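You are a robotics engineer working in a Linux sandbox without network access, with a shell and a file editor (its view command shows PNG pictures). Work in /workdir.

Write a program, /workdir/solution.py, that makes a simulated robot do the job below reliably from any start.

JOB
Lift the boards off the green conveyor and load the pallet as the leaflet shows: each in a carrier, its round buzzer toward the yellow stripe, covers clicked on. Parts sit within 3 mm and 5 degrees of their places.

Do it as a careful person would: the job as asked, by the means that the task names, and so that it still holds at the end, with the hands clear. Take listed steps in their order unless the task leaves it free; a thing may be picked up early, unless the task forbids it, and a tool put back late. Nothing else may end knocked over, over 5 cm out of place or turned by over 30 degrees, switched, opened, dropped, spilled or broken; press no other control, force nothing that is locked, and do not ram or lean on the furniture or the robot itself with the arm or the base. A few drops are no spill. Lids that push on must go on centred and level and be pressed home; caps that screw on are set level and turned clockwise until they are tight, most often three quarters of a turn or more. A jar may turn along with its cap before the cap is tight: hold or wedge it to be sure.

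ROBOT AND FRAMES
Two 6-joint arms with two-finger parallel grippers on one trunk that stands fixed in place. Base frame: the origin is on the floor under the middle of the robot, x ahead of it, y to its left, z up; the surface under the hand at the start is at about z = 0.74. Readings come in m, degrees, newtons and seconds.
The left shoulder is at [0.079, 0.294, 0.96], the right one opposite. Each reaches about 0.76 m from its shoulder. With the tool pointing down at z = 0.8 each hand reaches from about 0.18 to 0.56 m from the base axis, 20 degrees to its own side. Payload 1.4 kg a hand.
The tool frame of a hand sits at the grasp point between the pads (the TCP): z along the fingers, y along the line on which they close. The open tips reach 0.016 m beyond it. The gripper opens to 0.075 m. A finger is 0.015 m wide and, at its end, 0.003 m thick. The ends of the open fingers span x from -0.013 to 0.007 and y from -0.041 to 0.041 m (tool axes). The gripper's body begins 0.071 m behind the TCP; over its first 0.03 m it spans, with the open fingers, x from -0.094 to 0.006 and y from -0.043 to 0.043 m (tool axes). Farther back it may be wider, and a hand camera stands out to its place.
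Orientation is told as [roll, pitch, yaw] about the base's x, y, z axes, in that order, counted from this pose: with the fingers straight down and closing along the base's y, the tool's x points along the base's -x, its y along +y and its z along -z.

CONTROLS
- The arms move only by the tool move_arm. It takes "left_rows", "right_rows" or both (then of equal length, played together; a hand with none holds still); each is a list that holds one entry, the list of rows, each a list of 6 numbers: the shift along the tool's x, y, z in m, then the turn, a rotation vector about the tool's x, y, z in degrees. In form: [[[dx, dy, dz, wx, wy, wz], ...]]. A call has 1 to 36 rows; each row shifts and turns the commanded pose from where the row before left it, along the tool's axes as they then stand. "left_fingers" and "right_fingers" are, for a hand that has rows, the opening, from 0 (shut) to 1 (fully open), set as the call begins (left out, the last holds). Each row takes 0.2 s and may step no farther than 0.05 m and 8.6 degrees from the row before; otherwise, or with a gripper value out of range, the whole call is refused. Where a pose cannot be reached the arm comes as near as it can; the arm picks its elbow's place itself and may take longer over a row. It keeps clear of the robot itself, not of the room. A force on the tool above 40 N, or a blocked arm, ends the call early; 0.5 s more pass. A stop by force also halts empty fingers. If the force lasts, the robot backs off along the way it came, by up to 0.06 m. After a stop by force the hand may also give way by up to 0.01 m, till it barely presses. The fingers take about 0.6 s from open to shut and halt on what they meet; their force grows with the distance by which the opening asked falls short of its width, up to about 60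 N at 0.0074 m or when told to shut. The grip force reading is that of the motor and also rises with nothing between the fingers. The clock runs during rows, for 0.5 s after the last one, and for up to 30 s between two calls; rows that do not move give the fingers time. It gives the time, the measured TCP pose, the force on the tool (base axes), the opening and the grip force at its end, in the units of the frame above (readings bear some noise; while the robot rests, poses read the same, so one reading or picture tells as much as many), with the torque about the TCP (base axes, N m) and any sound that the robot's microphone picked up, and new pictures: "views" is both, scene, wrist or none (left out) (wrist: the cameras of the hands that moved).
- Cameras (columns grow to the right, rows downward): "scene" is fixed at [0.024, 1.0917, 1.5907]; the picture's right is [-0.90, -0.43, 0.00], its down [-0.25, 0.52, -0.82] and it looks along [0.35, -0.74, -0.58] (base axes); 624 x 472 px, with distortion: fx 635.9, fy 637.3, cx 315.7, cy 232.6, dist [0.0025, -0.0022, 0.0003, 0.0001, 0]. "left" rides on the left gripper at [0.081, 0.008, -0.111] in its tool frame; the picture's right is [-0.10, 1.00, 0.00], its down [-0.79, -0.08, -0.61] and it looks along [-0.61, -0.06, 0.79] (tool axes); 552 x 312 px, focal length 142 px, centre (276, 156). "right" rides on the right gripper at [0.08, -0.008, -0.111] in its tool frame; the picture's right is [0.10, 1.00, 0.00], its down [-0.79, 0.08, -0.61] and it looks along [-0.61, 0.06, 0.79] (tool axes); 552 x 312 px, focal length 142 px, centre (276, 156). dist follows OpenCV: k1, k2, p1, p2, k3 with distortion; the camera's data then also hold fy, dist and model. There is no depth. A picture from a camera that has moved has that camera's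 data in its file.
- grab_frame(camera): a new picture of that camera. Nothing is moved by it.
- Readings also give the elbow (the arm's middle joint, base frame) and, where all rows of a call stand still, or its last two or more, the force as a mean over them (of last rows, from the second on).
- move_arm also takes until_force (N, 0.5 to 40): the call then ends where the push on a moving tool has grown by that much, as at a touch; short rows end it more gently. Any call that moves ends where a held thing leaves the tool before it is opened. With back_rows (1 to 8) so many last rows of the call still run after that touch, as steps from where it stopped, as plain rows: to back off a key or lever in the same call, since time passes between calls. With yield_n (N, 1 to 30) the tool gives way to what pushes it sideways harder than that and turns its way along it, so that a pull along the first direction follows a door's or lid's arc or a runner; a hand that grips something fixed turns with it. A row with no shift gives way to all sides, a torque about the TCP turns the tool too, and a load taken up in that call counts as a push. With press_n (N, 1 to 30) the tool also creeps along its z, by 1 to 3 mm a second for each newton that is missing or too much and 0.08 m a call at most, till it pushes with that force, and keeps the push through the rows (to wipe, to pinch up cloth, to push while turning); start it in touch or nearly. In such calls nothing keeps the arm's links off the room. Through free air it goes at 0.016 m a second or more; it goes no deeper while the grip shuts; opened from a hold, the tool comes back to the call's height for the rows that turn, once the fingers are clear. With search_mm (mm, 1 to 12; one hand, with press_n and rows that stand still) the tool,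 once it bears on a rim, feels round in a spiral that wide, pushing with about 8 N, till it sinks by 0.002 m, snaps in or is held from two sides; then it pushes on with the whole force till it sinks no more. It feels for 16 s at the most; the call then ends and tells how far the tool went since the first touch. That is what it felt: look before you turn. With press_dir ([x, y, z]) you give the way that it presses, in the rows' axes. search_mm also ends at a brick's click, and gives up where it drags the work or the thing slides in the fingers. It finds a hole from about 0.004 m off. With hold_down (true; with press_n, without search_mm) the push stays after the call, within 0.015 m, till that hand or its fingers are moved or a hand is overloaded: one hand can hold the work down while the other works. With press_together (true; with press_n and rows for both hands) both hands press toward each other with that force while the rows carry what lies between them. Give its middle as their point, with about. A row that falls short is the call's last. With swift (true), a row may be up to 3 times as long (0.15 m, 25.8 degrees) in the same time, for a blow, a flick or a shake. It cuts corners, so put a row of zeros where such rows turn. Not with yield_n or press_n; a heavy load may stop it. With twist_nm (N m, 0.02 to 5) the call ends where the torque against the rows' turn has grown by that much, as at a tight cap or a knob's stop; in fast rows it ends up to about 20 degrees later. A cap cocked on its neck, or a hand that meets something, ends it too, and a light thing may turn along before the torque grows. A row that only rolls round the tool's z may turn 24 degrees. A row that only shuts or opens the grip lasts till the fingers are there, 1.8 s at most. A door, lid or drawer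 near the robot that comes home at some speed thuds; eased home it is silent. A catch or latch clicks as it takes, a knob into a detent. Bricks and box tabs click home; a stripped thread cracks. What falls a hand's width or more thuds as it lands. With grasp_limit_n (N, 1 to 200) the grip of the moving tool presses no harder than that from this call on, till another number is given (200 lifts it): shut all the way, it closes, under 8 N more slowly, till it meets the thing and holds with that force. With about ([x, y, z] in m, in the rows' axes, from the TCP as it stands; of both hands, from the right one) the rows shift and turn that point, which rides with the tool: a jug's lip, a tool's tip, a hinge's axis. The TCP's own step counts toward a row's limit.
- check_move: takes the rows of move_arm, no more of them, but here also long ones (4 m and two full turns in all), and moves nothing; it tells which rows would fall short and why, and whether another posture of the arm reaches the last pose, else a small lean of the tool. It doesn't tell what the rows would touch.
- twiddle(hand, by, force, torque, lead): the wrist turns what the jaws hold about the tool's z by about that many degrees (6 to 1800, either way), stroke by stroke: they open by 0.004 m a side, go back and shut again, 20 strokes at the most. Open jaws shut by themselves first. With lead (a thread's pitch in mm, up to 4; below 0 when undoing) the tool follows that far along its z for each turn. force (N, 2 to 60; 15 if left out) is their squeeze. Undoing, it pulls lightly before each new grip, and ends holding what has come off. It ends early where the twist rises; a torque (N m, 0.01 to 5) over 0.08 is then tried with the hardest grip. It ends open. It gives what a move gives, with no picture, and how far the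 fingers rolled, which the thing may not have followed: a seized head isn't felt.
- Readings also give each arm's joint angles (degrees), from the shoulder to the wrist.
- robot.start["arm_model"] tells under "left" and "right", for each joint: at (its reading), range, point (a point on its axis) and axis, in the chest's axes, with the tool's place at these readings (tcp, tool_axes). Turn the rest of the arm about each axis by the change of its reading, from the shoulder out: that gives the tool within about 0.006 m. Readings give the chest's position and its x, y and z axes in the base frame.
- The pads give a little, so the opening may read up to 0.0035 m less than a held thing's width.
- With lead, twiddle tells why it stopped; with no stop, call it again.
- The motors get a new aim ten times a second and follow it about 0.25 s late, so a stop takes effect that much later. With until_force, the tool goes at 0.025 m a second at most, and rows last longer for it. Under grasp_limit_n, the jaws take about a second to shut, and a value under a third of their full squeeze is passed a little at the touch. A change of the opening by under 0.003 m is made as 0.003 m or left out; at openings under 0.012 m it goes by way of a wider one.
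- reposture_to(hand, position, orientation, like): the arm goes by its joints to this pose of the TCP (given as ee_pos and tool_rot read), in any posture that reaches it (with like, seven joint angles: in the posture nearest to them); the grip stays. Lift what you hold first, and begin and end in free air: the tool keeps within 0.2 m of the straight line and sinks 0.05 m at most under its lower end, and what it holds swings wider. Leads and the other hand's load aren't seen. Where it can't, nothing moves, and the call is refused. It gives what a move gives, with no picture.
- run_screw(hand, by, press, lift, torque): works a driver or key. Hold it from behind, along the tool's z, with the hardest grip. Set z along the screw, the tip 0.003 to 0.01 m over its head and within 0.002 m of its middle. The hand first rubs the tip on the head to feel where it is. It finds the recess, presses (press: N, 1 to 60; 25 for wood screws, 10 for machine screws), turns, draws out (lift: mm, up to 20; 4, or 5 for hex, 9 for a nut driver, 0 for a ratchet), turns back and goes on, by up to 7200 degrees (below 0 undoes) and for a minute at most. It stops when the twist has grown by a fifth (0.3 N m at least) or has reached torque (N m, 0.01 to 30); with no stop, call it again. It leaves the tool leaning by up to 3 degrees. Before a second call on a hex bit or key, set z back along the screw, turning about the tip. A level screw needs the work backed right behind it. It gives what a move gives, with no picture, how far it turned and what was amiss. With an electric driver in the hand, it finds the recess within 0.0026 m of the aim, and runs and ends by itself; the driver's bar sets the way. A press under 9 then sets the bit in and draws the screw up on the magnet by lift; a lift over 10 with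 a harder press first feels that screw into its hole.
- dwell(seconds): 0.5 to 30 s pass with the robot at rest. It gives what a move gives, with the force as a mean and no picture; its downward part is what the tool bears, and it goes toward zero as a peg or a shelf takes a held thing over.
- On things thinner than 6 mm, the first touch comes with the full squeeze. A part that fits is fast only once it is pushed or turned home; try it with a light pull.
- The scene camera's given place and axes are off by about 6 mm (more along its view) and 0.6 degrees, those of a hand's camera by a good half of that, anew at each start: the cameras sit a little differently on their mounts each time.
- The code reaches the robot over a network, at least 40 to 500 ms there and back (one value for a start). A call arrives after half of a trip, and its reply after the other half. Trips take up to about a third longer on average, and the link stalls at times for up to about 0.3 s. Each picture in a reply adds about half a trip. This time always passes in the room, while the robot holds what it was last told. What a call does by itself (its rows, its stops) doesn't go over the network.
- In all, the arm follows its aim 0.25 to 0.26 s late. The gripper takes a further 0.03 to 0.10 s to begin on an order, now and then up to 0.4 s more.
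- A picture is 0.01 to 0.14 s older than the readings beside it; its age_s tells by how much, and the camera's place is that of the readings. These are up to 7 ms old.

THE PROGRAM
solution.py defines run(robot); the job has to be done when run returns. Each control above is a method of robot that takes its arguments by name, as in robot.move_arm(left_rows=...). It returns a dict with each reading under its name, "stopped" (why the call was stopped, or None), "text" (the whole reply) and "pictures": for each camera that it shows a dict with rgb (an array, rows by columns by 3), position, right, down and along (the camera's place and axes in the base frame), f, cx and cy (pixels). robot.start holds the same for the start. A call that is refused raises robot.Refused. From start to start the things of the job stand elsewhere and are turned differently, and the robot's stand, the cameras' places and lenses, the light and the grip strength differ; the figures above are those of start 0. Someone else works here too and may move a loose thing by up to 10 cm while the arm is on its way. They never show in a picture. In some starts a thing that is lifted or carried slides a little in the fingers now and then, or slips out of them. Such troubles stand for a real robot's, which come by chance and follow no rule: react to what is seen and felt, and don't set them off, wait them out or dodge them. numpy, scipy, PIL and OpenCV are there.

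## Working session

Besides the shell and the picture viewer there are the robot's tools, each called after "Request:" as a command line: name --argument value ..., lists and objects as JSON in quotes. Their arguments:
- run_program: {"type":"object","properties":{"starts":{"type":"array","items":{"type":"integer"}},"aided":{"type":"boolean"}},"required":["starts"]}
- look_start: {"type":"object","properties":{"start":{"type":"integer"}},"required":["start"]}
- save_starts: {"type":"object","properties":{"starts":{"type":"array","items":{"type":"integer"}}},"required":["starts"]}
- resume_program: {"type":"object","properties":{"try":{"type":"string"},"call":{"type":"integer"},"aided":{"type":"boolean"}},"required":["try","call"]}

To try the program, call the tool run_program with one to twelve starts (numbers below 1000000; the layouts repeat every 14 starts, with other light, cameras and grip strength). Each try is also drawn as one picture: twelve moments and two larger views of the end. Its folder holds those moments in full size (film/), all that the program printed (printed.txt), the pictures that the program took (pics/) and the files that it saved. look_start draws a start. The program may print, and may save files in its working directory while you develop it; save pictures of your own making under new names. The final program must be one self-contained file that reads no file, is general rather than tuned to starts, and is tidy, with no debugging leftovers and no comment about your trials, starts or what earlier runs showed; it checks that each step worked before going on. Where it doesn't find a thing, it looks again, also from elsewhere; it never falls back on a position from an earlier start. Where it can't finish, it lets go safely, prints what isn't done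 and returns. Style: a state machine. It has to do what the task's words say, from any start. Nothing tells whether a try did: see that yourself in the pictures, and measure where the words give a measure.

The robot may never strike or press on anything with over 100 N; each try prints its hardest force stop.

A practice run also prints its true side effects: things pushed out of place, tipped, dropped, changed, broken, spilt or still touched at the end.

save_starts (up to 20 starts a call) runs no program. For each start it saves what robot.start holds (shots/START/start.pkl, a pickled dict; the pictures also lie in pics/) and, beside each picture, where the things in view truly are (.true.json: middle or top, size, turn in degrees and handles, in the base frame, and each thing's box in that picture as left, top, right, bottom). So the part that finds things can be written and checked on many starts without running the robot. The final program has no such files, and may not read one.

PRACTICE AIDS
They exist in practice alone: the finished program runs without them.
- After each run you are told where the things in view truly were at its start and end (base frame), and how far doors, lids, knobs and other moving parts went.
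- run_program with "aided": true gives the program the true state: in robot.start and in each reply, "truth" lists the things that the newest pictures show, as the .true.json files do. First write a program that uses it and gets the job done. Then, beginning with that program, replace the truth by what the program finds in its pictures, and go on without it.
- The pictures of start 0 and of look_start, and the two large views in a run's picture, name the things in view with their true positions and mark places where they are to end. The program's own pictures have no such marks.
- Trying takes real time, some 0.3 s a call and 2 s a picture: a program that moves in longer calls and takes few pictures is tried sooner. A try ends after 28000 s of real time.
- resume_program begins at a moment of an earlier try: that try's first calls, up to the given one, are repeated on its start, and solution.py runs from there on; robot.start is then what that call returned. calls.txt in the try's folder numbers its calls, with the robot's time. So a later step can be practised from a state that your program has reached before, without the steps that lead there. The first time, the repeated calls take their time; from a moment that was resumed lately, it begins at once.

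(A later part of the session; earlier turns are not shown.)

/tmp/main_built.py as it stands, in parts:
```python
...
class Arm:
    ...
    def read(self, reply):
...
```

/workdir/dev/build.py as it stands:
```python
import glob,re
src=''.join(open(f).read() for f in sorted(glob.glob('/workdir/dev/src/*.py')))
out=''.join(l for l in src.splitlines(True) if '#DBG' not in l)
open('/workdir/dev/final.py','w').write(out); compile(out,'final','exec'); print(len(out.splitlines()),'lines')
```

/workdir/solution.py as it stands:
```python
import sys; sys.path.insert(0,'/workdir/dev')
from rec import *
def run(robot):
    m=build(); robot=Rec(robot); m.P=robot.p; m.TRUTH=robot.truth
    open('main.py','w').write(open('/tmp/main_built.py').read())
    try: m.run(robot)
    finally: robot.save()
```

```bash
cd /workdir; cat dev/show.sh; grep -n lifted runs/037*/dev.txt | awk -F: '{print $1, $3}' | awk '$NF<-8' | head; bash dev/show.sh 037_start33 55 105 | cut -c1-200 | head -120
```

```text
#!/bin/bash
# show.sh run from to [pattern]
sed 's/  */ /g; s/ in the//; s/ slot//; s/\[ /[/g' /workdir/runs/$1/dev.txt | awk -F'[][]' "\$2>=$2 && \$2<=$3" | grep -E "${4:-.}" | cut -c1-${5:-170}
runs/037_start108/dev.txt [260]   lifted -26
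runs/037_start22/dev.txt [243]   lifted -11
runs/037_start22/dev.txt [307]   lifted -13
runs/037_start33/dev.txt [348]   lifted -10
[55] down [0.64 0.39 1.22 -0.06 -0.17 -0.08]
[56] opening 0.0676
[56] CARRY carrier for the left
[57] lifted -6
[59] pallet 0.84 [0.39 0.88 0.86 0.2 -0.16 -0.35]
[59] held 0.61 [0.34 -0.28 -0.36 -0.09 -0.04 0.37]
[59] miss [-2.58 -0.26 38.68 -0.24 0.38 0.66] [-2.3 -3.6 -2. ] ([0.46, 0.086, 0.804], 1.0, 1, [0.791, 0.818])
[59] SEAT carrier for the left
[60] to 21.2 [-1.35 -0.42 0.3 -0.19 0.49 0.25] [-0.11 1.03 0.69 -1.14 0.89 0.6 ]
[61] pallet 0.84 [0.81 -1.26 -0.19 -0. 0.01 -0.18]
[61] held 0.63 [0.98 -0.39 -1.06 0.04 0.21 0.4 ]
[61] miss [-1.75 0.04 20.88 -0.12 0.78 0.4 ] [0.5 -0.9 -1.2] ([0.461, 0.087, 0.787], 1.0, 1, [0.774, 0.801])
[62] to 13.2 [-2.82 -1.55 -4.11 -0.42 0.61 -0.01] [-0.01 0.73 0.43 -1.09 0.89 0.37]
[63] pallet 0.83 [-0.24 0.69 0.32 0.03 -0.03 0.06]
[63] held 0.64 [1.65 -0.34 -1.44 -0.02 0.12 0.48]
[63] miss [-1.65 -2.56 8.12 -0.54 0.58 0.03] [0.9 1.2 2.5] ([0.46, 0.084, 0.775], 0.0, 1, [0.761, 0.789])
[64] to -2.5 [1.55 0.89 2.66 0.18 -0.75 -0.08] [0.05 1.34 -0.06 -0.25 0.35 0.4 ]
[65] pallet 0.79 [-0.65 0.74 -0.21 -0.02 0.04 0.13]
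[65] held 0.53 [0.95 -0.41 -1.87 0.1 0.98 0.54]
[65] held 0.67 [3.82 0.47 -3.07 -0.2 1.13 -0.41]
[65] miss [4.9 0.58 -1.18 0.02 0.3 -1.08] [-1.6 -0.5 1.6] ([0.464, 0.086, 0.767], 0.0, 1, [0.753, 0.781])
[66] to 18.2 [-1.73 -2.39 -7.59 -0.74 0.44 -0.04] [0.14 -2.35 0.42 0.21 0.05 -0.76]
[67] pallet 0.83 [0.98 0.17 2. 0.05 -0.04 0.02]
[67] held 0.67 [4.46 0.34 -3.26 -0.15 0.94 -0.2 ]
[67] miss [-1.64 -3.21 8.35 -0.8 0.28 0.15] [2.3 3.1 -1. ] ([0.457, 0.083, 0.776], 1.0, 1, [0.762, 0.791])
[68] to -2.5 [-0.67 1.14 6.22 0.04 -0. 0.19] [-0.04 1.32 0.9 -1.87 -0.55 0.5 ]
[69] pallet 0.81 [-1.15 -0.02 -2.38 0.02 0.03 -0.03]
[69] held 0.69 [4.33 0.42 -3.25 -0.08 0.97 -0.22]
[69] miss [0.54 0.67 6.17 0.06 -0.02 0.15] [-0.7 -1.4 4. ] ([0.459, 0.086, 0.774], 1.0, 1, [0.761, 0.788])
[70] to 18.2 [1.12 0.71 -3.88 0.35 0.1 -0.16] [-0.29 -2.32 -1.41 0.85 -0.28 0.06]
[71] pallet 0.82 [2.49 -1.92 2.37 0.05 -0.09 -0.34]
[71] held 0.66 [4.11 0.34 -3.26 -0.02 0.88 -0.24]
[71] miss [0.15 2.07 11.79 0.31 0.14 0.1 ] [0.8 1.9 -2.7] ([0.459, 0.088, 0.78], 1.0, 1, [0.766, 0.794])
[72] to 10.7 [-0.05 0.24 1.44 0.1 0.11 0.11] [-0.31 0.86 -1.27 0.33 1.03 -0.65]
[73] pallet 0.82 [-0.43 -0.92 -1.62 -0.17 0.08 0.06]
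[73] held 0.66 [4.11 0.39 -3.29 -0.02 0.91 -0.22]
[73] miss [2.82 0.78 14.04 0.23 0.14 -0. ] [-2.8 -4. -1.8] ([0.461, 0.087, 0.782], 1.0, 1, [0.768, 0.796])
[74] to 7.0 [-0.25 0.05 2.84 -0.07 -0.15 0.1 ] [-0.21 1.14 0.42 -1.11 0.79 -0.62]
[75] pallet 0.83 [-0.56 0.65 -0.37 -0.03 -0.03 0.09]
[75] held 0.66 [3.71 0.31 -3.13 -0.06 1.01 -0.17]
[75] miss [2.57 -1.31 10.2 -0.09 -0.01 0.01] [-0.4 0.1 -0.6] ([0.462, 0.085, 0.778], 1.0, 1, [0.764, 0.792])
[76] to 3.2 [-0.5 -0.61 3.45 -0.08 -0.02 0.05] [-0.01 1.27 0.37 -1.29 0.54 0. ]
[77] pallet 0.81 [-0.23 0.77 -0.11 0.02 0.04 0.06]
[77] held 0.7 [4.03 0.36 -3.23 -0.13 1.08 -0.21]
[77] miss [2.73 -1.61 6.35 -0.2 0.07 -0.04] [0.1 -0.1 2.9] ([0.461, 0.084, 0.774], 1.0, 1, [0.761, 0.788])
[78] to -2.5 [1.09 2.3 3.06 0.43 -0.49 -0. ] [0.08 1.13 0.33 -0.47 0.15 0.36]
[79] pallet 0.8 [-1.44 1.39 -0. 0.06 0. 0.12]
[79] held 0.71 [5.05 0.42 -3.52 -0.09 0.99 -0.16]
[79] miss [5.92 0.57 -0.12 0.35 -0.52 -0.16] [0.4 -0.4 0.1] ([0.463, 0.086, 0.768], 1.0, 0, [0.755, 0.782])
[80] to 18.2 [-1.91 1.58 -3.15 0.15 0.4 0.05] [0.07 -2.48 -1.2 0.45 -0.21 0.23]
[81] pallet 0.83 [1.58 -0.02 2.22 0.13 -0.1 -0.05]
[81] held 0.68 [4.08 0.37 -3.28 0.06 1.04 -0.19]
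[81] miss [-1.7 0.81 12.83 0.11 0.58 0.05] [0.1 0.2 -2.7] ([0.457, 0.087, 0.781], 1.0, 1, [0.767, 0.795])
[82] to 11.3 [0.35 -0.4 1.01 -0.16 -0.23 0.11] [-0.34 0.9 -1.4 -0.8 0.75 -0.56]
[83] pallet 0.82 [0.75 -2.11 -1.47 -0.17 0.03 -0.13]
[83] held 0.64 [4.02 0.39 -3.26 -0. 0.92 -0.18]
[83] miss [1.9 1.29 14.24 -0.09 -0.37 0.19] [-2.9 -2.9 -0.7] ([0.46, 0.087, 0.782], 1.0, 1, [0.769, 0.796])
[84] to 7.2 [-1.65 -1.64 -1.21 -0.06 0.22 0.04] [-0.32 1.15 -0.37 -0.52 -0.27 -0.31]
[85] pallet 0.82 [-0.4 -0.25 -0.63 0.01 0.02 -0.07]
[85] held 0.68 [4.24 0.37 -3.24 -0.06 1. -0.2 ]
[85] miss [1.41 -1.76 6.45 -0.13 0.29 0.06] [-1.6 -0.9 -0.5] ([0.46, 0.084, 0.775], 1.0, 1, [0.761, 0.789])
[86] to -2.5 [1.19 0.21 6.92 0.31 -0.52 0.04] [-0.06 1.84 -0.08 -0.7 0.55 0.3 ]
[87] pallet 0.8 [-0.41 -0.02 -0.38 -0.05 0.1 -0.02]
[87] held 0.58 [3.39 0.2 -4.85 -0.13 2.57 -0.04]
[87] held 0.62 [-3. -0.29 -1.93 -0.14 4.71 0.16]
[87] miss [-3.17 -1.11 5.63 0.18 3.18 0.38] [-1.6 -0.8 4.3] ([0.462, 0.085, 0.772], 1.0, 4, [0.755, 0.788])
[88] to 18.2 [-0.61 -1.58 -1.93 -0.08 0.25 -0.19] [0.22 -2.33 0.17 -0.8 0.95 0.02]
[89] pallet 0.8 [-0.46 2.52 2.52 0.12 -0.21 0.2 ]
[89] held 0.6 [-3.36 -0.23 -1.62 -0.1 4.79 0.16]
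[89] miss [2.16 -4.35 13.39 -0.18 0.62 -0.4 ] [2.2 3.3 -1.4] ([0.467, 0.082, 0.779], 0.0, 1, [0.765, 0.793])
[90] to 11.9 [-0.66 -1.48 0.66 -0.07 0.24 -0.12] [0.27 1.03 -0.69 -1.14 1.02 -0.68]
[91] pallet 0.77 [-0.41 -0.54 -1.54 -0.11 0.1 0.09]
[91] held 0.63 [-3.24 -0.27 -1.71 -0.06 4.77 0.17]
[91] miss [2.62 -1.51 14.11 0.02 0.12 -0.22] [-1.9 -2.2 0.2] ([0.467, 0.085, 0.78], 0.0, 1, [0.766, 0.794])
[92] to 7.1 [1.5 0.39 1.73 0.41 -0.47 0.04] [0.3 1.41 -0.43 -0.07 0.93 -0.49]
[93] pallet 0.78 [-0.44 0.27 -0.45 0. 0.03 -0.01]
[93] held 0.63 [-3.19 -0.32 -1.75 -0.17 4.74 0.11]
[93] miss [4.3 -0.39 9.16 0.26 -0.49 -0.08] [-0.1 -0.1 1.1] ([0.468, 0.086, 0.775], 1.0, 0, [0.762, 0.788])
[94] to 2.2 [3.62 2.2 7.04 0.46 -0.73 -0.1 ] [0.27 1.37 -0.84 -0.52 -0.32 -0. ]
[95] pallet 0.77 [-0.06 0.3 0. 0.03 -0. -0. ]
[95] held 0.64 [-3.36 -0.32 -1.66 -0.15 4.89 0.1 ]
[95] miss [5.95 1.55 9.14 0.44 -0.6 -0.08] [-1. -2.9 1.1] ([0.47, 0.088, 0.775], 1.0, 0, [0.762, 0.788])
[96] to 18.2 [4.16 3.81 5. 0.62 -0.58 -0.1 ] [0.28 -2.45 -0.14 0.18 -0.43 0.32]
[97] pallet 0.8 [0.96 0.01 1.85 0.19 -0.14 -0.06]
[97] held 0.62 [-2.93 -0.28 -1.79 -0.02 4.64 0.2 ]
[97] miss [6.22 3.45 20.6 0.59 -0.71 0.07] [1.4 2.2 -3.1] ([0.47, 0.09, 0.787], 1.0, 0, [0.773, 0.8])
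[98] to 13.2 [-1.47 -0.24 -1.39 -0.02 0.2 0.26] [0.23 1.02 -0.09 -0.47 -0.18 0.51]
[99] pallet 0.8 [-0.42 -0.47 -1.89 -0.1 0.15 0.02]
[99] held 0.62 [-3.33 -0.32 -1.74 -0.06 4.88 0.08]
[99] miss [1.11 -0.11 13.64 0.04 0.36 0.06] [0.2 -0.4 -0.5] ([0.466, 0.086, 0.78], 1.0, 1, [0.766, 0.793])
[100] to 6.6 [0.8 1.88 2.68 0.29 -0.2 -0. ] [0.18 1.08 0.46 -1.15 1.01 0.13]
[101] pallet 0.79 [-0.22 -0.03 0.16 -0.09 0. -0.03]
[101] held 0.64 [-3.33 -0.34 -1.8 -0.18 4.9 0.09]
[101] miss [3.4 1.66 9.27 0.2 -0.13 0.02] [-0.9 -0.1 0.3] ([0.468, 0.088, 0.775], 1.0, 0, [0.762, 0.789])
[102] to 2.3 [3.18 2.73 6.37 0.34 -0.79 -0.09] [0.05 1.24 0.79 -1.2 0.58 0. ]
[103] pallet 0.77 [-0.25 -0.03 -0.27 -0.01 -0.01 0. ]
[103] held 0.64 [-3.33 -0.3 -1.78 -0.11 4.99 0.13]
[103] miss [5.82 2.3 8.77 0.4 -0.66 -0.1 ] [-0.1 -0.5 0.6] ([0.47, 0.089, 0.775], 1.0, 1, [0.761, 0.788])
[103] SET_DOWN carrier for the left
[104] lifted 0
```

```bash
cd /workdir; cat dev/src/d_arm.py; sed -n 295,328p dev/src/f_job.py
```

```text
# ---------------------------------------------------------------- arms

JOINTS = [0, 1, 3, 4, 5, 6]
STIFFNESS = np.array([80, 80, 80, 10, 10, 10])
FULL_OPENING = 0.075


class Arm:
    """One arm with its camera. Poses given to and by it are true ones, as far as it has learnt its errors."""

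    def __init__(self, robot, side):
        self.robot, self.side = robot, side
        self.sign = 1 if side == "left" else -1
        model, chest = robot.start["arm_model"][side], np.array(robot.start["chest position"])
        self.zero = np.array(model["at"])[JOINTS]
        self.limits = np.array(model["range"])[JOINTS].T + [[2, 2, 20, 2, 2, 2], [-2] * 6]
        self.pivots = np.array(model["point"])[JOINTS] + chest
        self.axes = np.array(model["axis"])[JOINTS]
        self.axes /= np.linalg.norm(self.axes, axis=1)[:, None]
        self.zero_pose = pose(model["tcp"] + chest, Rotation.from_matrix(np.transpose(model["tool_axes"])).as_matrix())
        # What the motors' readings lack of the true joint angles, and how unsure that is. The wrist's
        # errors turn the tool, but leave it in its place when it points down in front of the shoulder.
        self.errors = np.zeros(6)
        self.doubt = np.diag(np.square([0.3, 0.4, 0.4, 2.5, 2.5, 3]))
        self.offsets = np.zeros((3, 6))
        ahead = self.solve(tool_at(0.4, self.pivots[0, 1], 0.8, 0), self.zero)[0]
        self.offsets[:, 3:] = -self.forward(ahead)[1][:3, 3:]
        # Friction holds each joint until its aim lies `slack` to either side of `bias`.
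        self.slack = np.array([0.27, 1.45, 0.75, 0.65, 0.65, 0.6])
        self.bias = np.array([0, 0, -0.45, 0.05, 0, 0])
        self.sounds = []
        self.read(robot.start)
        self.aim = self.reading
        self.mount = inverse(self.reading) @ self.told_camera(robot.start["pictures"][side])
        self.told_mount = self.mount
        self.gains = np.ones(3)

    # Kinematics

    def forward(self, angles, errors=np.zeros(6)):
        """The tool's pose, and its shift and turn per degree of each joint."""
        turns = Rotation.from_rotvec(self.axes * ((angles + errors - self.zero) * DEG)[:, None]).as_matrix()
        T, axes, pivots = pose(self.offsets @ errors), np.zeros((6, 3)), np.zeros((6, 3))
        for i, (turn, pivot) in enumerate(zip(turns, self.pivots)):
            axes[i], pivots[i] = T[:3, :3] @ self.axes[i], apply(T, pivot)
            T = T @ pose(pivot - turn @ pivot, turn)
        T = T @ self.zero_pose
        return T, np.c_[np.cross(axes, T[:3, 3] - pivots), axes].T * DEG

    def solve(self, goal, angles, errors=np.zeros(6)):
        """The joint angles that come nearest to a pose, and how far they miss it."""
        weights = np.array([1, 1, 1, 0.3, 0.3, 0.3])
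        for _ in range(40):
            T, J = self.forward(angles, errors)
            miss = np.r_[goal[:3, 3] - T[:3, 3], Rotation.from_matrix(goal[:3, :3] @ T[:3, :3].T).as_rotvec()] * weights
            if np.linalg.norm(miss) < 1e-5:
                break
            J = J * weights[:, None]
            pull = J.T @ miss
            J[:, (angles <= self.limits[0]) & (pull < 0) | (angles >= self.limits[1]) & (pull > 0)] = 0
            step = np.linalg.solve(J.T @ J + (1e-9 + 1e-4 * miss @ miss) * np.eye(6), J.T @ miss)
            if np.abs(step).max() < 1e-3:
                break
            angles = np.clip(angles + step * min(1, 15 / np.abs(step).max()), *self.limits)
        return angles, np.linalg.norm(miss)

    def elbow(self, goal, spare=2):
        """How far the elbow is bent with the tool at this pose; 0 if that is out of reach or too near the trunk.

        A plan leaves some degrees to `spare`, for what the real grip differs by.
        """
        angles, miss = self.solve(goal, self.zero, self.errors)
        x, y, z = apply(goal, [0, 0, -0.18])
        cramped = (angles[[0, 2]] + spare > (63, 154)).any() or abs(y) < 0.3 and x + 0.5 * (z - 0.95) < 0.23 + 0.005 * spare
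        return 0 if cramped or miss > 0.1 * MM else angles[2]

    @property
    def tool(self):
        return self.forward(self.angles, self.errors)[0]

    # Moving

    def read(self, reply):
        side = self.side
        self.posture = dict(position=reply[side + "_ee_pos"], orientation=reply[side + "_tool_rot"],
                            like=reply[side + "_joint angles"])
        self.reading = pose(self.posture["position"], euler(*self.posture["orientation"]) @ DOWN)
        self.angles = self.solve(self.reading, np.array(self.posture["like"])[JOINTS])[0]
        self.opening = reply[side + "_gripper_width"]
        self.force = np.array(reply[side + "_force"]) #DBG
        self.stopped = reply["stopped"]
        self.sounds += re.findall("snap|pop", str(reply.get("heard")))

    def send(self, aims, opening=None, **options):
        """Command the tool through these poses, as they are read."""
        side, rows, start = self.side, [], self.aim
        for aim in aims:
            for goal in line(start, aim, 0.048, 8.4):
                rows.append((step_to(start, goal) / [1, 1, 1, DEG, DEG, DEG]).tolist())
                start = goal
        if opening is not None:
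            options[side + "_fingers"] = float(np.clip(opening / FULL_OPENING, 0, 1))
        try:
            for first in range(0, len(rows), 36):
                reply = self.robot.move_arm(**{side + "_rows": [rows[first:first + 36]]}, **options)
                self.read(reply)
                if not self.stopped and "out of reach" in reply["text"]:
                    self.stopped = "out of reach"
                if self.stopped:
                    break
        except self.robot.Refused:
            self.stopped = "refused"
        self.aim = start
        if self.stopped:
            self.aim_anew()

    def aim_anew(self):
        """Have the robot aim at where the tool stands. A stop of either arm leaves the aims of both unknown."""
        self.aim = self.reading
        with suppress(self.robot.Refused):
            self.robot.reposture_to(hand=self.side, **self.posture)

    def lead(self):
        """How far each joint's aim is ahead of its reading."""
        return self.solve(self.aim, self.angles)[0] - self.angles

    def go(self, *goals, pace=0.035, rest=1, opening=None, touching=False):
        """Move along straight lines, with each joint's aim kept ahead by its friction."""
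        path, start = [self.angles], self.tool
        for goal in goals:
            steps = line(start, goal, pace, max(pace * 200, 1))
            if goal is goals[-1] and len(steps) > 1:
                steps[-1:] = [moved(steps[-2], step_to(steps[-2], goal) * share) for share in (0.55, 0.88, 1)]
            for step in steps:
                path.append(self.solve(step, path[-1], self.errors)[0])
            start = goal
        way, aims = np.clip((self.lead() - self.bias) / self.slack, -1, 1), []
        for before, after in zip(path, path[1:]):
            way = np.clip(way + (after - before) / 0.12, -1, 1)
            aims.append(self.forward(after + self.bias + self.slack * way)[0])
        self.send(aims + aims[-1:] * rest, opening)
        if not self.stopped and not touching:
            drawn = way * np.sign(path[-1] - path[-2]) > 0.99
            short = np.clip(path[-1] - self.angles, -0.6, 0.6) * drawn
            self.bias = self.bias + 0.35 * short
            self.slack = np.maximum(self.slack + 0.2 * short * way, 0.1)

    def fingers(self, opening, rows=3, **options):
        self.send([self.aim] * rows, opening, **options)

    def press(self, point, push):
        """Push through a point with a force in newtons, by aiming the soft joints beyond their places."""
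        tool, J = self.forward(self.angles, self.errors)
        torques = J.T @ np.r_[push, np.cross(point - tool[:3, 3], push)] / DEG
        wanted = torques / STIFFNESS / DEG + self.bias + self.slack * np.clip(torques / 0.3, -1, 1)
        lead = self.lead()
        shares = [*np.linspace(0.1, 1, 10), 1, 1]
        self.send([self.forward(self.angles + lead + (wanted - lead) * share)[0] for share in shares])

    # Seeing

    @staticmethod
    def told_camera(picture):
        axes = np.transpose([picture["right"], picture["down"], picture["along"]])
        return pose(picture["position"], Rotation.from_matrix(axes).as_matrix())

    def look(self):
        picture = self.robot.grab_frame(camera=self.side)["pictures"][self.side]
        self.angles = self.solve(self.told_camera(picture) @ inverse(self.told_mount), self.angles)[0]
        return View(picture, self.gains, self.tool @ self.mount, (hand_shape(self.opening), inverse(self.mount)))

    def placed(self, angles, seen):
        """The base pose of what was seen at these joint angles, and its change with the joints' errors."""
        tool, J = self.forward(angles, self.errors)
        T = tool @ self.mount @ seen
        J[:3] += np.cross(J[3:].T, T[:3, 3] - tool[:3, 3]).T + self.offsets
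        return T, J

    def learn(self, seen, height, earlier, noise):
        """Refine the joints' errors from a level thing at a known height that may have been seen before."""
        def update(miss, J, sigmas):
            spread = J @ self.doubt @ J.T + np.diag(np.square(sigmas))
            if miss @ np.linalg.solve(spread, miss) < 16:
                gain = self.doubt @ J.T @ np.linalg.inv(spread)
                self.errors = self.errors - gain @ miss
                self.doubt = self.doubt - gain @ J @ self.doubt

        self.doubt = self.doubt + 0.08 ** 2 * np.eye(6)
        T, J = self.placed(self.angles, seen)
        update(np.array([T[2, 3] - height, -T[1, 2], T[0, 2]]), J[2:5], noise[2:5])
        if earlier:
            (T, J), (T0, J0) = self.placed(self.angles, seen), self.placed(*earlier)
            update(np.r_[T[:2, 3] - T0[:2, 3], yaw_of(inverse(T0) @ T) * DEG], (J - J0)[[0, 1, 5]], noise[[0, 1, 5]])

    def unsure(self, seen):
        """Sigmas for the pose of a thing that is known to lie level at a known height."""
        J = self.placed(self.angles, seen)[1]
        return np.hypot(np.sqrt(np.diag(J @ self.doubt @ J.T)), units(15, 15, 1.5, 0.5, 0.5, 8))


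def line(start, goal, longest, widest):
    """Evenly spaced poses from start (left out) to goal."""
    step = step_to(start, goal)
    count = int(max(1, np.ceil(np.linalg.norm(step[:3]) / longest), np.ceil(np.linalg.norm(step[3:]) / DEG / widest)))
    return [moved(start, step * (i + 1) / count) for i in range(count)]


        arm = self.arm
        view = arm.look()
        seat, pallet = self.see_seat(view, inverse(arm.mount) @ self.held)
        if seat is None or not self.see_held(view, [pallet]):
            return None
        self.goal = view.camera @ seat
        miss = offset(self.goal, arm.tool @ self.held)
        P('  miss', miss, arm.force, TRUTH(self.part.kind.name, self.goal)) #DBG
        return miss

    # States

    def calibrate(self):
        """Find each camera's place from its own fingers, and each arm's errors from the pallet."""
        for side in ("left", "right"):
            arm = self.use(side)
            self.park()
            for y in (0.32, 0.4, 0.24):
                arm.go(tool_at(0.27, arm.sign * y, 0.83, -15), opening=FULL_OPENING, rest=2)
                view = arm.look()
                gains = np.array(PAINT["table"][0]) / np.median(view.rgb[70:125, 170:380], (0, 1))
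                view.rgb *= gains
                seen, share = fit(view, *view.hand, units(3.5, 3.5, 3.5, 0.3, 0.3, 0.3), reaches=(10, 8) + WIDE)
                P('  fingers', share) #DBG
                if share > 0.65:
                    arm.mount, arm.gains = inverse(seen), gains
                    break
            for x, y, z, tilt, yaw in ((0.407, 0.02, 0.944, 15, 0), (0.42, 0.12, 0.88, 0, -20), (0.46, -0.03, 0.87, 25, 10)):
                arm.go(tool_at(x, arm.sign * y, z, tilt, arm.sign * yaw), rest=2)
                self.see_pallet(arm.look())
            P('  pallet', offset(np.eye(4), self.pallet), arm.errors, TRUTH('pallet', self.pallet)) #DBG
        return State.CHOOSE if self.sightings else State.FINISH

    def choose(self):
```

```bash
cd /workdir; cat > /tmp/seatstat.py <<'EOF'
import re,glob,sys
rows=[]
for d in sorted(glob.glob('runs/0[23]*')):
    try: L=open(d+'/dev.txt').read().split('\n')
    except: continue
    if int(d[5:8])<26: continue
    plan=None; s=None
    for l in L:
        m=re.match(r'\[(\d+)\]\s+plan (\w+) (-?\d+) (\d+)',l)
        if m: plan=m.groups()[1:]
        m=re.match(r'\[(\d+)\] ([A-Z_]+) (.*)',l)
        if m:
            n,st,part=int(m[1]),m[2],m[3]
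            if s is not None:
                rows.append((d[5:],s[1],plan,n-s[0],st)); s=None
            if st=='SEAT': s=(n,part)
import collections
for key in ('carrier for the left','carrier for the middle','carrier for the right'):
    print(key)
    for r in sorted([r for r in rows if r[1].startswith(key)],key=lambda r:(r[2][0],int(r[2][2]))): print('  ',r[0],r[2],r[3],r[4]) if key.endswith('left') else None
    v=[r[3] for r in rows if r[1].startswith(key)]; print(len(v), sorted(v))
for kind in ('board','cover'):
  for s in ('left','middle','right'):
    v=[r[3] for r in rows if kind in r[1] and s in r[1]]; print(kind,s,len(v),sorted(v))
EOF
python3 /tmp/seatstat.py
```

```text
carrier for the left
   031_start26 ('left', '-6', '80') 8 RELEASE
   030_start43 ('left', '-6', '84') 8 RELEASE
   030_start49 ('left', '-6', '84') 20 RELEASE
   031_start20 ('left', '-6', '84') 8 RELEASE
   029_start34 ('left', '-6', '85') 10 RELEASE
   029_start35 ('left', '-6', '85') 8 RELEASE
   029_start36 ('left', '-6', '85') 8 RELEASE
   029_start41 ('left', '-6', '85') 8 RELEASE
   030_start50 ('left', '-6', '85') 10 RELEASE
   031_start22 ('left', '-6', '85') 8 RELEASE
   031_start36 ('left', '-6', '85') 16 RELEASE
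   037_start22 ('left', '-6', '85') 8 RELEASE
   030_start48 ('left', '-6', '86') 8 RELEASE
   029_start39 ('left', '-6', '91') 8 RELEASE
   031_start39 ('left', '-6', '91') 10 RELEASE
   030_start44 ('left', '-6', '92') 10 RELEASE
   029_start30 ('left', '-6', '93') 8 RELEASE
   030_start30 ('left', '-6', '93') 8 RELEASE
   029_start40 ('right', '-28', '59') 8 RELEASE
   029_start38 ('right', '-28', '60') 6 RELEASE
   035_start108 ('right', '-28', '60') 6 RELEASE
   037_start108 ('right', '-28', '60') 8 RELEASE
   037_start38 ('right', '-28', '60') 8 RELEASE
   030_start47 ('right', '-28', '62') 10 RELEASE
   031_start47 ('right', '-28', '62') 8 RELEASE
   037_start47 ('right', '-28', '62') 30 RELEASE
   029_start33 ('right', '-28', '63') 8 RELEASE
   037_start33 ('right', '-28', '63') 44 SET_DOWN
   037_start33 ('right', '-28', '63') 10 RELEASE
   029_start37 ('right', '-30', '65') 8 RELEASE
   029_start31 ('right', '-22', '66') 8 RELEASE
   029_start32 ('right', '-22', '66') 24 RELEASE
   030_start42 ('right', '-26', '66') 8 RELEASE
   030_start45 ('right', '-22', '66') 8 RELEASE
   031_start45 ('right', '-22', '66') 10 RELEASE
   029_start32 ('right', '-22', '67') 38 SET_DOWN
   030_start32 ('right', '-22', '67') 8 RELEASE
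   030_start46 ('right', '-22', '67') 8 RELEASE
   031_start18 ('right', '-22', '67') 16 RELEASE
39 [6, 6, 8, 8, 8, 8, 8, 8, 8, 8, 8, 8, 8, 8, 8, 8, 8, 8, 8, 8, 8, 8, 8, 8, 8, 10, 10, 10, 10, 10, 10, 10, 16, 16, 20, 24, 30, 38, 44]
carrier for the middle
55 [8, 8, 8, 8, 8, 8, 8, 8, 8, 8, 8, 8, 8, 8, 8, 8, 8, 8, 8, 8, 8, 8, 8, 8, 8, 8, 8, 8, 8, 8, 8, 8, 8, 8, 8, 8, 8, 8, 8, 8, 8, 8, 8, 8, 8, 8, 10, 10, 10, 10, 10, 10, 10, 14, 16]
carrier for the right
37 [8, 8, 8, 8, 8, 8, 8, 8, 8, 8, 8, 8, 8, 8, 8, 8, 8, 8, 8, 8, 8, 8, 8, 8, 8, 8, 8, 8, 8, 10, 10, 10, 10, 12, 16, 16, 18]
board left 46 [6, 6, 6, 6, 6, 6, 6, 6, 6, 6, 6, 6, 6, 6, 6, 6, 6, 6, 6, 6, 6, 6, 6, 6, 6, 6, 6, 6, 6, 6, 6, 6, 6, 6, 6, 6, 6, 6, 6, 8, 8, 8, 8, 8, 8, 10]
board middle 45 [6, 6, 6, 6, 6, 6, 6, 6, 6, 6, 6, 6, 6, 6, 6, 6, 6, 6, 6, 6, 6, 6, 6, 6, 6, 6, 6, 6, 6, 6, 6, 6, 6, 8, 8, 8, 8, 8, 8, 8, 8, 8, 10, 10, 12]
board right 46 [6, 6, 6, 6, 6, 6, 6, 6, 6, 6, 6, 6, 6, 6, 6, 6, 6, 6, 6, 6, 6, 6, 6, 6, 6, 6, 6, 6, 6, 6, 6, 8, 8, 8, 8, 8, 8, 8, 8, 10, 10, 10, 10, 10, 10, 12]
cover left 45 [8, 10, 10, 10, 10, 10, 10, 10, 10, 10, 10, 10, 10, 10, 10, 12, 12, 12, 12, 12, 12, 12, 12, 12, 12, 12, 12, 12, 12, 12, 12, 12, 12, 14, 14, 16, 16, 18, 20, 22, 24, 24, 26, 34, 46]
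cover middle 48 [6, 8, 8, 8, 8, 10, 10, 10, 10, 10, 10, 10, 10, 10, 10, 10, 10, 10, 10, 10, 10, 12, 12, 12, 12, 12, 12, 12, 12, 12, 12, 12, 12, 12, 12, 12, 12, 12, 14, 14, 14, 16, 16, 18, 22, 24, 24, 28]
cover right 50 [8, 8, 8, 8, 8, 8, 8, 8, 8, 10, 10, 10, 10, 10, 10, 10, 10, 10, 10, 10, 10, 10, 10, 12, 12, 12, 12, 12, 12, 12, 12, 12, 12, 12, 14, 14, 16, 16, 18, 22, 22, 28, 30, 38, 54, 54, 58, 60, 60, 60]
```

```bash
cd /workdir; python3 dev/build.py; cp dev/final.py solution.py; grep -nE "DBG|TRUTH|open\(|P\(" solution.py | head; wc -l solution.py; python3 /tmp/unused.py | tail -5; md5sum solution.py; cp solution.py dev/final_v2.py
```

```text
1472 lines
1472 solution.py
never read: ['_', '__init__', '__str__', 'approach', 'calibrate', 'check', 'choose', 'click', 'drag', 'find', 'finish', 'grasp', 'hand_on', 'inspect', 'recover', 'release', 'seek', 'set_down']
undefined: []
125 0
9ddef3b4aca067c39ba864e7104797d2  solution.py
```

Request:
run_program --starts '[201,202,203,204,205,206,207,208,209,210,211,212]'

```text
start 201: the program ran to its end; ended at 579 s after 298 calls; force stops 0; side effects: none; picture: runs/038_start201/film.png
truly, at the start (base frame, m): board pallet middle [0.461, -0.018, 0.751], turned -89.0 degrees; aluminium board carrier middle [0.459, -0.244, 0.753], turned -102.0 degrees; aluminium board carrier middle [0.532, -0.345, 0.753], turned -92.0 degrees; aluminium board carrier middle [0.46, -0.465, 0.753], turned -104.0 degrees; green controller board middle [0.521, 0.364, 0.805], turned -84.0 degrees; blue controller board middle [0.516, 0.486, 0.805], turned -99.0 degrees; green controller board middle [0.512, 0.26, 0.805], turned -90.0 degrees; transit cover middle [0.61, 0.121, 0.758], turned -98.0 degrees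; transit cover middle [0.61, 0.012, 0.758], turned -105.0 degrees; transit cover middle [0.609, -0.146, 0.758], turned -95.0 degrees
truly, at the end (base frame, m): board pallet middle [0.461, -0.018, 0.751], turned -89.0 degrees; aluminium board carrier middle [0.465, -0.018, 0.766], turned -89.0 degrees; aluminium board carrier middle [0.465, 0.086, 0.766], turned -89.0 degrees; aluminium board carrier middle [0.466, -0.121, 0.766], turned -89.0 degrees; green controller board middle [0.465, -0.122, 0.781], turned -89.0 degrees; blue controller board middle [0.466, -0.019, 0.781], turned -89.0 degrees; green controller board middle [0.466, 0.085, 0.781], turned -89.0 degrees; transit cover middle [0.465, 0.086, 0.79], turned -90.0 degrees; transit cover middle [0.465, -0.018, 0.79], turned -89.0 degrees; transit cover middle [0.466, -0.121, 0.79], turned -89.0 degrees
The green board for the right slot doesn't sit right; taking it again.
The cover for the right slot has slipped.
Looking for the cover for the right slot.

start 202: the program ran to its end; ended at 508 s after 312 calls; force stops 0; side effects: none; picture: runs/038_start202/film.png
truly, at the start (base frame, m): board pallet middle [0.434, 0.032, 0.751], turned -100.0 degrees; aluminium board carrier middle [0.591, -0.227, 0.753], turned -60.0 degrees; aluminium board carrier middle [0.429, -0.233, 0.753], turned -89.0 degrees; aluminium board carrier middle [0.428, -0.343, 0.753], turned -126.0 degrees; green controller board middle [0.51, 0.369, 0.805], turned -81.0 degrees; blue controller board middle [0.512, 0.489, 0.805], turned -96.0 degrees; green controller board middle [0.522, 0.284, 0.805], turned -91.0 degrees; transit cover middle [0.601, 0.092, 0.758], turned -81.0 degrees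; transit cover middle [0.608, -0.006, 0.758], turned -89.0 degrees; transit cover middle [0.611, -0.106, 0.758], turned -89.0 degrees
truly, at the end (base frame, m): board pallet middle [0.434, 0.032, 0.751], turned -100.0 degrees; aluminium board carrier middle [0.421, -0.071, 0.766], turned -100.0 degrees; aluminium board carrier middle [0.456, 0.134, 0.766], turned -100.0 degrees; aluminium board carrier middle [0.438, 0.031, 0.766], turned -100.0 degrees; green controller board middle [0.421, -0.071, 0.781], turned -99.0 degrees; blue controller board middle [0.439, 0.031, 0.783], turned -100.0 degrees; green controller board middle [0.457, 0.133, 0.781], turned -100.0 degrees; transit cover middle [0.456, 0.134, 0.79], turned -100.0 degrees; transit cover middle [0.438, 0.031, 0.79], turned -100.0 degrees; transit cover middle [0.421, -0.071, 0.79], turned -100.0 degrees
The blue board for the middle slot doesn't sit right; taking it again.
The green board for the left slot doesn't sit right; taking it again.

start 203: the program ran to its end; ended at 504 s after 294 calls; force stops 0; side effects: none; picture: runs/038_start203/film.png
truly, at the start (base frame, m): board pallet middle [0.423, 0.015, 0.751], turned -103.0 degrees; aluminium board carrier middle [0.421, -0.238, 0.753], turned -75.0 degrees; aluminium board carrier middle [0.567, -0.356, 0.753], turned -97.0 degrees; aluminium board carrier middle [0.411, -0.457, 0.753], turned -105.0 degrees; green controller board middle [0.52, 0.37, 0.805], turned -84.0 degrees; blue controller board middle [0.516, 0.473, 0.805], turned -102.0 degrees; green controller board middle [0.529, 0.277, 0.805], turned -93.0 degrees; transit cover middle [0.619, 0.103, 0.758], turned -66.0 degrees;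 transit cover middle [0.613, -0.006, 0.758], turned -92.0 degrees; transit cover middle [0.61, -0.159, 0.758], turned -57.0 degrees
truly, at the end (base frame, m): board pallet middle [0.423, 0.015, 0.751], turned -103.0 degrees; aluminium board carrier middle [0.451, 0.115, 0.766], turned -103.0 degrees; aluminium board carrier middle [0.428, 0.014, 0.766], turned -103.0 degrees; aluminium board carrier middle [0.404, -0.087, 0.766], turned -103.0 degrees; green controller board middle [0.404, -0.088, 0.781], turned -103.0 degrees; blue controller board middle [0.427, 0.013, 0.781], turned -103.0 degrees; green controller board middle [0.451, 0.114, 0.781], turned -103.0 degrees; transit cover middle [0.451, 0.115, 0.79], turned -103.0 degrees; transit cover middle [0.428, 0.014, 0.79], turned -103.0 degrees; transit cover middle [0.404, -0.087, 0.79], turned -103.0 degrees
The blue board for the middle slot doesn't sit right; taking it again.
The green board for the left slot doesn't sit right; taking it again.

start 204: the program ran to its end; ended at 511 s after 310 calls; force stops 0; side effects: none; picture: runs/038_start204/film.png
truly, at the start (base frame, m): board pallet middle [0.43, 0.021, 0.751], turned -105.0 degrees; aluminium board carrier middle [0.485, -0.241, 0.753], turned -90.0 degrees; aluminium board carrier middle [0.52, -0.344, 0.753], turned -104.0 degrees; aluminium board carrier middle [0.482, -0.489, 0.753], turned -119.0 degrees; green controller board middle [0.521, 0.366, 0.805], turned -80.0 degrees; blue controller board middle [0.514, 0.476, 0.805], turned -89.0 degrees; green controller board middle [0.52, 0.275, 0.805], turned -93.0 degrees; transit cover middle [0.61, 0.095, 0.758], turned -90.0 degrees; transit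 cover middle [0.61, -0.007, 0.758], turned -89.0 degrees; transit cover middle [0.608, -0.114, 0.758], turned -87.0 degrees
truly, at the end (base frame, m): board pallet middle [0.43, 0.021, 0.751], turned -105.0 degrees; aluminium board carrier middle [0.461, 0.12, 0.766], turned -105.0 degrees; aluminium board carrier middle [0.433, 0.021, 0.766], turned -105.0 degrees; aluminium board carrier middle [0.407, -0.08, 0.766], turned -105.0 degrees; green controller board middle [0.407, -0.081, 0.781], turned -105.0 degrees; blue controller board middle [0.432, 0.021, 0.781], turned -105.0 degrees; green controller board middle [0.462, 0.119, 0.781], turned -104.0 degrees; transit cover middle [0.461, 0.12, 0.79], turned -105.0 degrees; transit cover middle [0.433, 0.021, 0.79], turned -105.0 degrees; transit cover middle [0.407, -0.08, 0.79], turned -105.0 degrees
The blue board for the middle slot doesn't sit right; taking it again.
The green board for the left slot doesn't sit right; taking it again.

start 205: the program ran to its end; ended at 409 s after 259 calls; force stops 0; side effects: none; picture: runs/038_start205/film.png
truly, at the start (base frame, m): board pallet middle [0.429, 0.019, 0.751], turned -78.0 degrees; aluminium board carrier middle [0.591, -0.249, 0.753], turned -94.0 degrees; aluminium board carrier middle [0.457, -0.223, 0.753], turned -100.0 degrees; aluminium board carrier middle [0.408, -0.391, 0.753], turned -64.0 degrees; green controller board middle [0.528, 0.363, 0.805], turned -86.0 degrees; blue controller board middle [0.515, 0.449, 0.805], turned -88.0 degrees; green controller board middle [0.508, 0.277, 0.805], turned -95.0 degrees; transit cover middle [0.61, 0.142, 0.758], turned -108.0 degrees; transit cover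 middle [0.638, -0.005, 0.758], turned -96.0 degrees; transit cover middle [0.6, -0.1, 0.758], turned -89.0 degrees
truly, at the end (base frame, m): board pallet middle [0.429, 0.019, 0.751], turned -78.0 degrees; aluminium board carrier middle [0.454, -0.082, 0.766], turned -78.0 degrees; aluminium board carrier middle [0.432, 0.019, 0.766], turned -78.0 degrees; aluminium board carrier middle [0.413, 0.121, 0.766], turned -79.0 degrees; green controller board middle [0.455, -0.081, 0.781], turned -78.0 degrees; blue controller board middle [0.433, 0.019, 0.781], turned -78.0 degrees; green controller board middle [0.414, 0.121, 0.781], turned -79.0 degrees; transit cover middle [0.413, 0.121, 0.79], turned -79.0 degrees; transit cover middle [0.432, 0.019, 0.79], turned -78.0 degrees; transit cover middle [0.454, -0.082, 0.79], turned -78.0 degrees
The green board for the left slot doesn't sit right; taking it again.

start 206: the program ran to its end; ended at 509 s after 282 calls; force stops 0; side effects: none; picture: runs/038_start206/film.png
truly, at the start (base frame, m): board pallet middle [0.422, 0.036, 0.751], turned -80.0 degrees; aluminium board carrier middle [0.524, -0.238, 0.753], turned -122.0 degrees; aluminium board carrier middle [0.381, -0.244, 0.753], turned -72.0 degrees; aluminium board carrier middle [0.525, -0.352, 0.753], turned -78.0 degrees; green controller board middle [0.52, 0.37, 0.805], turned -84.0 degrees; blue controller board middle [0.525, 0.484, 0.805], turned -93.0 degrees; green controller board middle [0.52, 0.275, 0.805], turned -93.0 degrees; transit cover middle [0.589, 0.097, 0.758], turned -96.0 degrees; transit cover middle [0.608, -0.006, 0.758], turned -89.0 degrees; transit cover middle [0.609, -0.1,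 0.758], turned -95.0 degrees
truly, at the end (base frame, m): board pallet middle [0.422, 0.036, 0.751], turned -80.0 degrees; aluminium board carrier middle [0.407, 0.138, 0.766], turned -80.0 degrees; aluminium board carrier middle [0.427, 0.037, 0.766], turned -80.0 degrees; aluminium board carrier middle [0.445, -0.065, 0.766], turned -80.0 degrees; green controller board middle [0.446, -0.066, 0.781], turned -80.0 degrees; blue controller board middle [0.428, 0.036, 0.781], turned -80.0 degrees; green controller board middle [0.406, 0.139, 0.781], turned -80.0 degrees; transit cover middle [0.407, 0.138, 0.79], turned -80.0 degrees; transit cover middle [0.427, 0.037, 0.79], turned -80.0 degrees; transit cover middle [0.445, -0.065, 0.79], turned -80.0 degrees
The blue board for the middle slot has slipped.
Looking for the blue board for the middle slot.
The green board for the left slot doesn't sit right; taking it again.

start 207: the program ran to its end; ended at 469 s after 297 calls; force stops 0; side effects: none; picture: runs/038_start207/film.png
truly, at the start (base frame, m): board pallet middle [0.429, 0.033, 0.751], turned -95.0 degrees; aluminium board carrier middle [0.408, -0.236, 0.753], turned -126.0 degrees; aluminium board carrier middle [0.581, -0.288, 0.753], turned -59.0 degrees; aluminium board carrier middle [0.426, -0.491, 0.753], turned -77.0 degrees; green controller board middle [0.529, 0.367, 0.805], turned -89.0 degrees; blue controller board middle [0.52, 0.496, 0.805], turned -103.0 degrees; green controller board middle [0.52, 0.275, 0.805], turned -93.0 degrees; transit cover middle [0.604, 0.131, 0.758], turned -90.0 degrees; transit cover middle [0.613, -0.018, 0.758], turned -84.0 degrees; transit cover middle [0.591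, -0.119, 0.758], turned -96.0 degrees
truly, at the end (base frame, m): board pallet middle [0.429, 0.033, 0.751], turned -95.0 degrees; aluminium board carrier middle [0.443, 0.136, 0.766], turned -95.0 degrees; aluminium board carrier middle [0.434, 0.034, 0.766], turned -95.0 degrees; aluminium board carrier middle [0.424, -0.07, 0.766], turned -95.0 degrees; green controller board middle [0.424, -0.071, 0.781], turned -94.0 degrees; blue controller board middle [0.435, 0.033, 0.781], turned -95.0 degrees; green controller board middle [0.442, 0.135, 0.781], turned -95.0 degrees; transit cover middle [0.443, 0.136, 0.79], turned -95.0 degrees; transit cover middle [0.434, 0.034, 0.79], turned -95.0 degrees; transit cover middle [0.424, -0.07, 0.79], turned -95.0 degrees
The blue board for the middle slot doesn't sit right; taking it again.

start 208: the program ran to its end; ended at 448 s after 277 calls; force stops 0; side effects: none; picture: runs/038_start208/film.png
truly, at the start (base frame, m): board pallet middle [0.431, -0.02, 0.751], turned -99.0 degrees; aluminium board carrier middle [0.603, -0.227, 0.753], turned -89.0 degrees; aluminium board carrier middle [0.421, -0.3, 0.753], turned -69.0 degrees; aluminium board carrier middle [0.593, -0.372, 0.753], turned -100.0 degrees; green controller board middle [0.53, 0.369, 0.805], turned -82.0 degrees; blue controller board middle [0.52, 0.465, 0.805], turned -97.0 degrees; green controller board middle [0.508, 0.28, 0.805], turned -91.0 degrees; transit cover middle [0.598, 0.113, 0.758], turned -96.0 degrees; transit cover middle [0.61, -0.017, 0.758], turned -89.0 degrees; transit cover middle [0.597, -0.12, 0.758], turned -89.0 degrees
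truly, at the end (base frame, m): board pallet middle [0.431, -0.02, 0.751], turned -99.0 degrees; aluminium board carrier middle [0.436, -0.02, 0.766], turned -99.0 degrees; aluminium board carrier middle [0.452, 0.082, 0.766], turned -99.0 degrees; aluminium board carrier middle [0.42, -0.124, 0.766], turned -99.0 degrees; green controller board middle [0.42, -0.125, 0.781], turned -99.0 degrees; blue controller board middle [0.436, -0.02, 0.781], turned -99.0 degrees; green controller board middle [0.451, 0.081, 0.781], turned -99.0 degrees; transit cover middle [0.452, 0.082, 0.79], turned -99.0 degrees; transit cover middle [0.436, -0.02, 0.79], turned -99.0 degrees; transit cover middle [0.42, -0.124, 0.79], turned -99.0 degrees

start 209: the program ran to its end; ended at 495 s after 303 calls; force stops 0; side effects: none; picture: runs/038_start209/film.png
truly, at the start (base frame, m): board pallet middle [0.411, 0.021, 0.751], turned -106.0 degrees; aluminium board carrier middle [0.58, -0.237, 0.753], turned -109.0 degrees; aluminium board carrier middle [0.4, -0.284, 0.753], turned -122.0 degrees; aluminium board carrier middle [0.467, -0.445, 0.753], turned -55.0 degrees; green controller board middle [0.512, 0.369, 0.805], turned -81.0 degrees; blue controller board middle [0.529, 0.496, 0.805], turned -97.0 degrees; green controller board middle [0.52, 0.275, 0.805], turned -93.0 degrees; transit cover middle [0.608, 0.154, 0.758], turned -93.0 degrees; transit cover middle [0.595, 0.038, 0.758], turned -83.0 degrees; transit cover middle [0.603, -0.076, 0.758], turned -97.0 degrees
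truly, at the end (base frame, m): board pallet middle [0.411, 0.021, 0.751], turned -106.0 degrees; aluminium board carrier middle [0.416, 0.02, 0.766], turned -106.0 degrees; aluminium board carrier middle [0.443, 0.119, 0.766], turned -105.0 degrees; aluminium board carrier middle [0.386, -0.08, 0.766], turned -105.0 degrees; green controller board middle [0.386, -0.081, 0.781], turned -105.0 degrees; blue controller board middle [0.417, 0.02, 0.781], turned -106.0 degrees; green controller board middle [0.442, 0.119, 0.781], turned -105.0 degrees; transit cover middle [0.443, 0.119, 0.79], turned -105.0 degrees; transit cover middle [0.416, 0.02, 0.79], turned -106.0 degrees; transit cover middle [0.386, -0.08, 0.79], turned -105.0 degrees
The carrier for the middle slot has slipped.
Looking for the carrier for the middle slot.
The blue board for the middle slot doesn't sit right; taking it again.

start 210: the program ran to its end; ended at 728 s after 414 calls; force stops 0; side effects: none; picture: runs/038_start210/film.png
truly, at the start (base frame, m): board pallet middle [0.449, -0.02, 0.751], turned -91.0 degrees; aluminium board carrier middle [0.562, -0.252, 0.753], turned -84.0 degrees; aluminium board carrier middle [0.431, -0.288, 0.753], turned -82.0 degrees; aluminium board carrier middle [0.392, -0.46, 0.753], turned -100.0 degrees; green controller board middle [0.512, 0.374, 0.805], turned -87.0 degrees; blue controller board middle [0.519, 0.475, 0.805], turned -100.0 degrees; green controller board middle [0.513, 0.293, 0.805], turned -88.0 degrees; transit cover middle [0.594, 0.119, 0.758], turned -98.0 degrees; transit cover middle [0.599, 0.001, 0.758], turned -98.0 degrees; transit cover middle [0.595, -0.144, 0.758], turned -90.0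 degrees
truly, at the end (base frame, m): board pallet middle [0.448, -0.02, 0.751], turned -92.0 degrees; aluminium board carrier middle [0.455, 0.084, 0.766], turned -92.0 degrees; aluminium board carrier middle [0.452, -0.02, 0.766], turned -92.0 degrees; aluminium board carrier middle [0.449, -0.124, 0.766], turned -91.0 degrees; green controller board middle [0.449, -0.123, 0.781], turned -91.0 degrees; blue controller board middle [0.452, -0.02, 0.781], turned -91.0 degrees; green controller board middle [0.456, 0.083, 0.781], turned -92.0 degrees; transit cover middle [0.455, 0.084, 0.79], turned -92.0 degrees; transit cover middle [0.452, -0.02, 0.79], turned -92.0 degrees; transit cover middle [0.449, -0.124, 0.79], turned -91.0 degrees
The blue board for the middle slot doesn't sit right; taking it again.
The blue board for the middle slot doesn't sit right; taking it again.
The blue board for the middle slot doesn't sit right; taking it again.
The cover for the right slot doesn't sit right; taking it again.
The cover for the right slot doesn't sit right; taking it again.
Setting the cover for the right slot down, to take it anew.
Looking for the green board for the right slot.

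start 211: the program ran to its end; ended at 562 s after 322 calls; force stops 0; side effects: none; picture: runs/038_start211/film.png
truly, at the start (base frame, m): board pallet middle [0.407, -0.01, 0.751], turned -105.0 degrees; aluminium board carrier middle [0.51, -0.251, 0.753], turned -93.0 degrees; aluminium board carrier middle [0.566, -0.355, 0.753], turned -82.0 degrees; aluminium board carrier middle [0.413, -0.387, 0.753], turned -63.0 degrees; green controller board middle [0.508, 0.367, 0.805], turned -83.0 degrees; blue controller board middle [0.519, 0.47, 0.805], turned -90.0 degrees; green controller board middle [0.513, 0.26, 0.805], turned -93.0 degrees; transit cover middle [0.6, 0.128, 0.758], turned -83.0 degrees; transit cover middle [0.604, 0.02, 0.758], turned -94.0 degrees; transit cover middle [0.602, -0.13, 0.758], turned -111.0 degrees
truly, at the end (base frame, m): board pallet middle [0.407, -0.01, 0.751], turned -105.0 degrees; aluminium board carrier middle [0.439, 0.089, 0.766], turned -105.0 degrees; aluminium board carrier middle [0.383, -0.111, 0.766], turned -105.0 degrees; aluminium board carrier middle [0.411, -0.01, 0.766], turned -105.0 degrees; green controller board middle [0.383, -0.11, 0.781], turned -105.0 degrees; blue controller board middle [0.41, -0.011, 0.781], turned -105.0 degrees; green controller board middle [0.44, 0.088, 0.781], turned -105.0 degrees; transit cover middle [0.439, 0.089, 0.79], turned -105.0 degrees; transit cover middle [0.411, -0.01, 0.79], turned -105.0 degrees; transit cover middle [0.383, -0.111, 0.79], turned -105.0 degrees
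The green board for the right slot doesn't sit right; taking it again.
The green board for the left slot doesn't sit right; taking it again.

start 212: the program ran to its end; ended at 718 s after 360 calls; force stops 0; side effects: none; picture: runs/038_start212/film.png
truly, at the start (base frame, m): board pallet middle [0.417, 0.015, 0.751], turned -102.0 degrees; aluminium board carrier middle [0.531, -0.24, 0.753], turned -105.0 degrees; aluminium board carrier middle [0.485, -0.348, 0.753], turned -81.0 degrees; aluminium board carrier middle [0.628, -0.458, 0.753], turned -59.0 degrees; green controller board middle [0.521, 0.363, 0.805], turned -79.0 degrees; blue controller board middle [0.521, 0.496, 0.805], turned -96.0 degrees; green controller board middle [0.52, 0.275, 0.805], turned -93.0 degrees; transit cover middle [0.61, 0.107, 0.758], turned -112.0 degrees; transit cover middle [0.643, -0.017, 0.758], turned -86.0 degrees; transit cover middle [0.646, -0.122, 0.758], turned -101.0 degrees
truly, at the end (base frame, m): board pallet middle [0.417, 0.015, 0.751], turned -102.0 degrees; aluminium board carrier middle [0.445, 0.116, 0.766], turned -102.0 degrees; aluminium board carrier middle [0.42, 0.015, 0.766], turned -102.0 degrees; aluminium board carrier middle [0.399, -0.087, 0.766], turned -102.0 degrees; green controller board middle [0.4, -0.089, 0.781], turned -102.0 degrees; blue controller board middle [0.42, 0.014, 0.781], turned -103.0 degrees; green controller board middle [0.445, 0.115, 0.781], turned -103.0 degrees; transit cover middle [0.445, 0.116, 0.79], turned -103.0 degrees; transit cover middle [0.42, 0.015, 0.79], turned -103.0 degrees; transit cover middle [0.399, -0.087, 0.79], turned -102.0 degrees
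The carrier for the middle slot has slipped.
Looking for the carrier for the middle slot.
The green board for the right slot doesn't sit right; taking it again.
The green board for the left slot has slipped.
Looking for the green board for the left slot.
The green board for the left slot doesn't sit right; taking it again.
Setting the cover for the middle slot down, to take it anew.
Setting the cover for the right slot down, to take it anew.
```

```bash
cd /workdir; ls runs/038_start202 | head; cat runs/038_start202/printed.txt | head -20; ls runs/038_start202/film
```

```text
calls.txt
film
film.png
pics
printed.txt
solution.py
The blue board for the middle slot doesn't sit right; taking it again.
The green board for the left slot doesn't sit right; taking it again.
00_0s.png
01_24s.png
02_50s.png
03_77s.png
04_103s.png
05_133s.png
06_168s.png
07_212s.png
08_266s.png
09_338s.png
10_422s.png
11_508s.png
```

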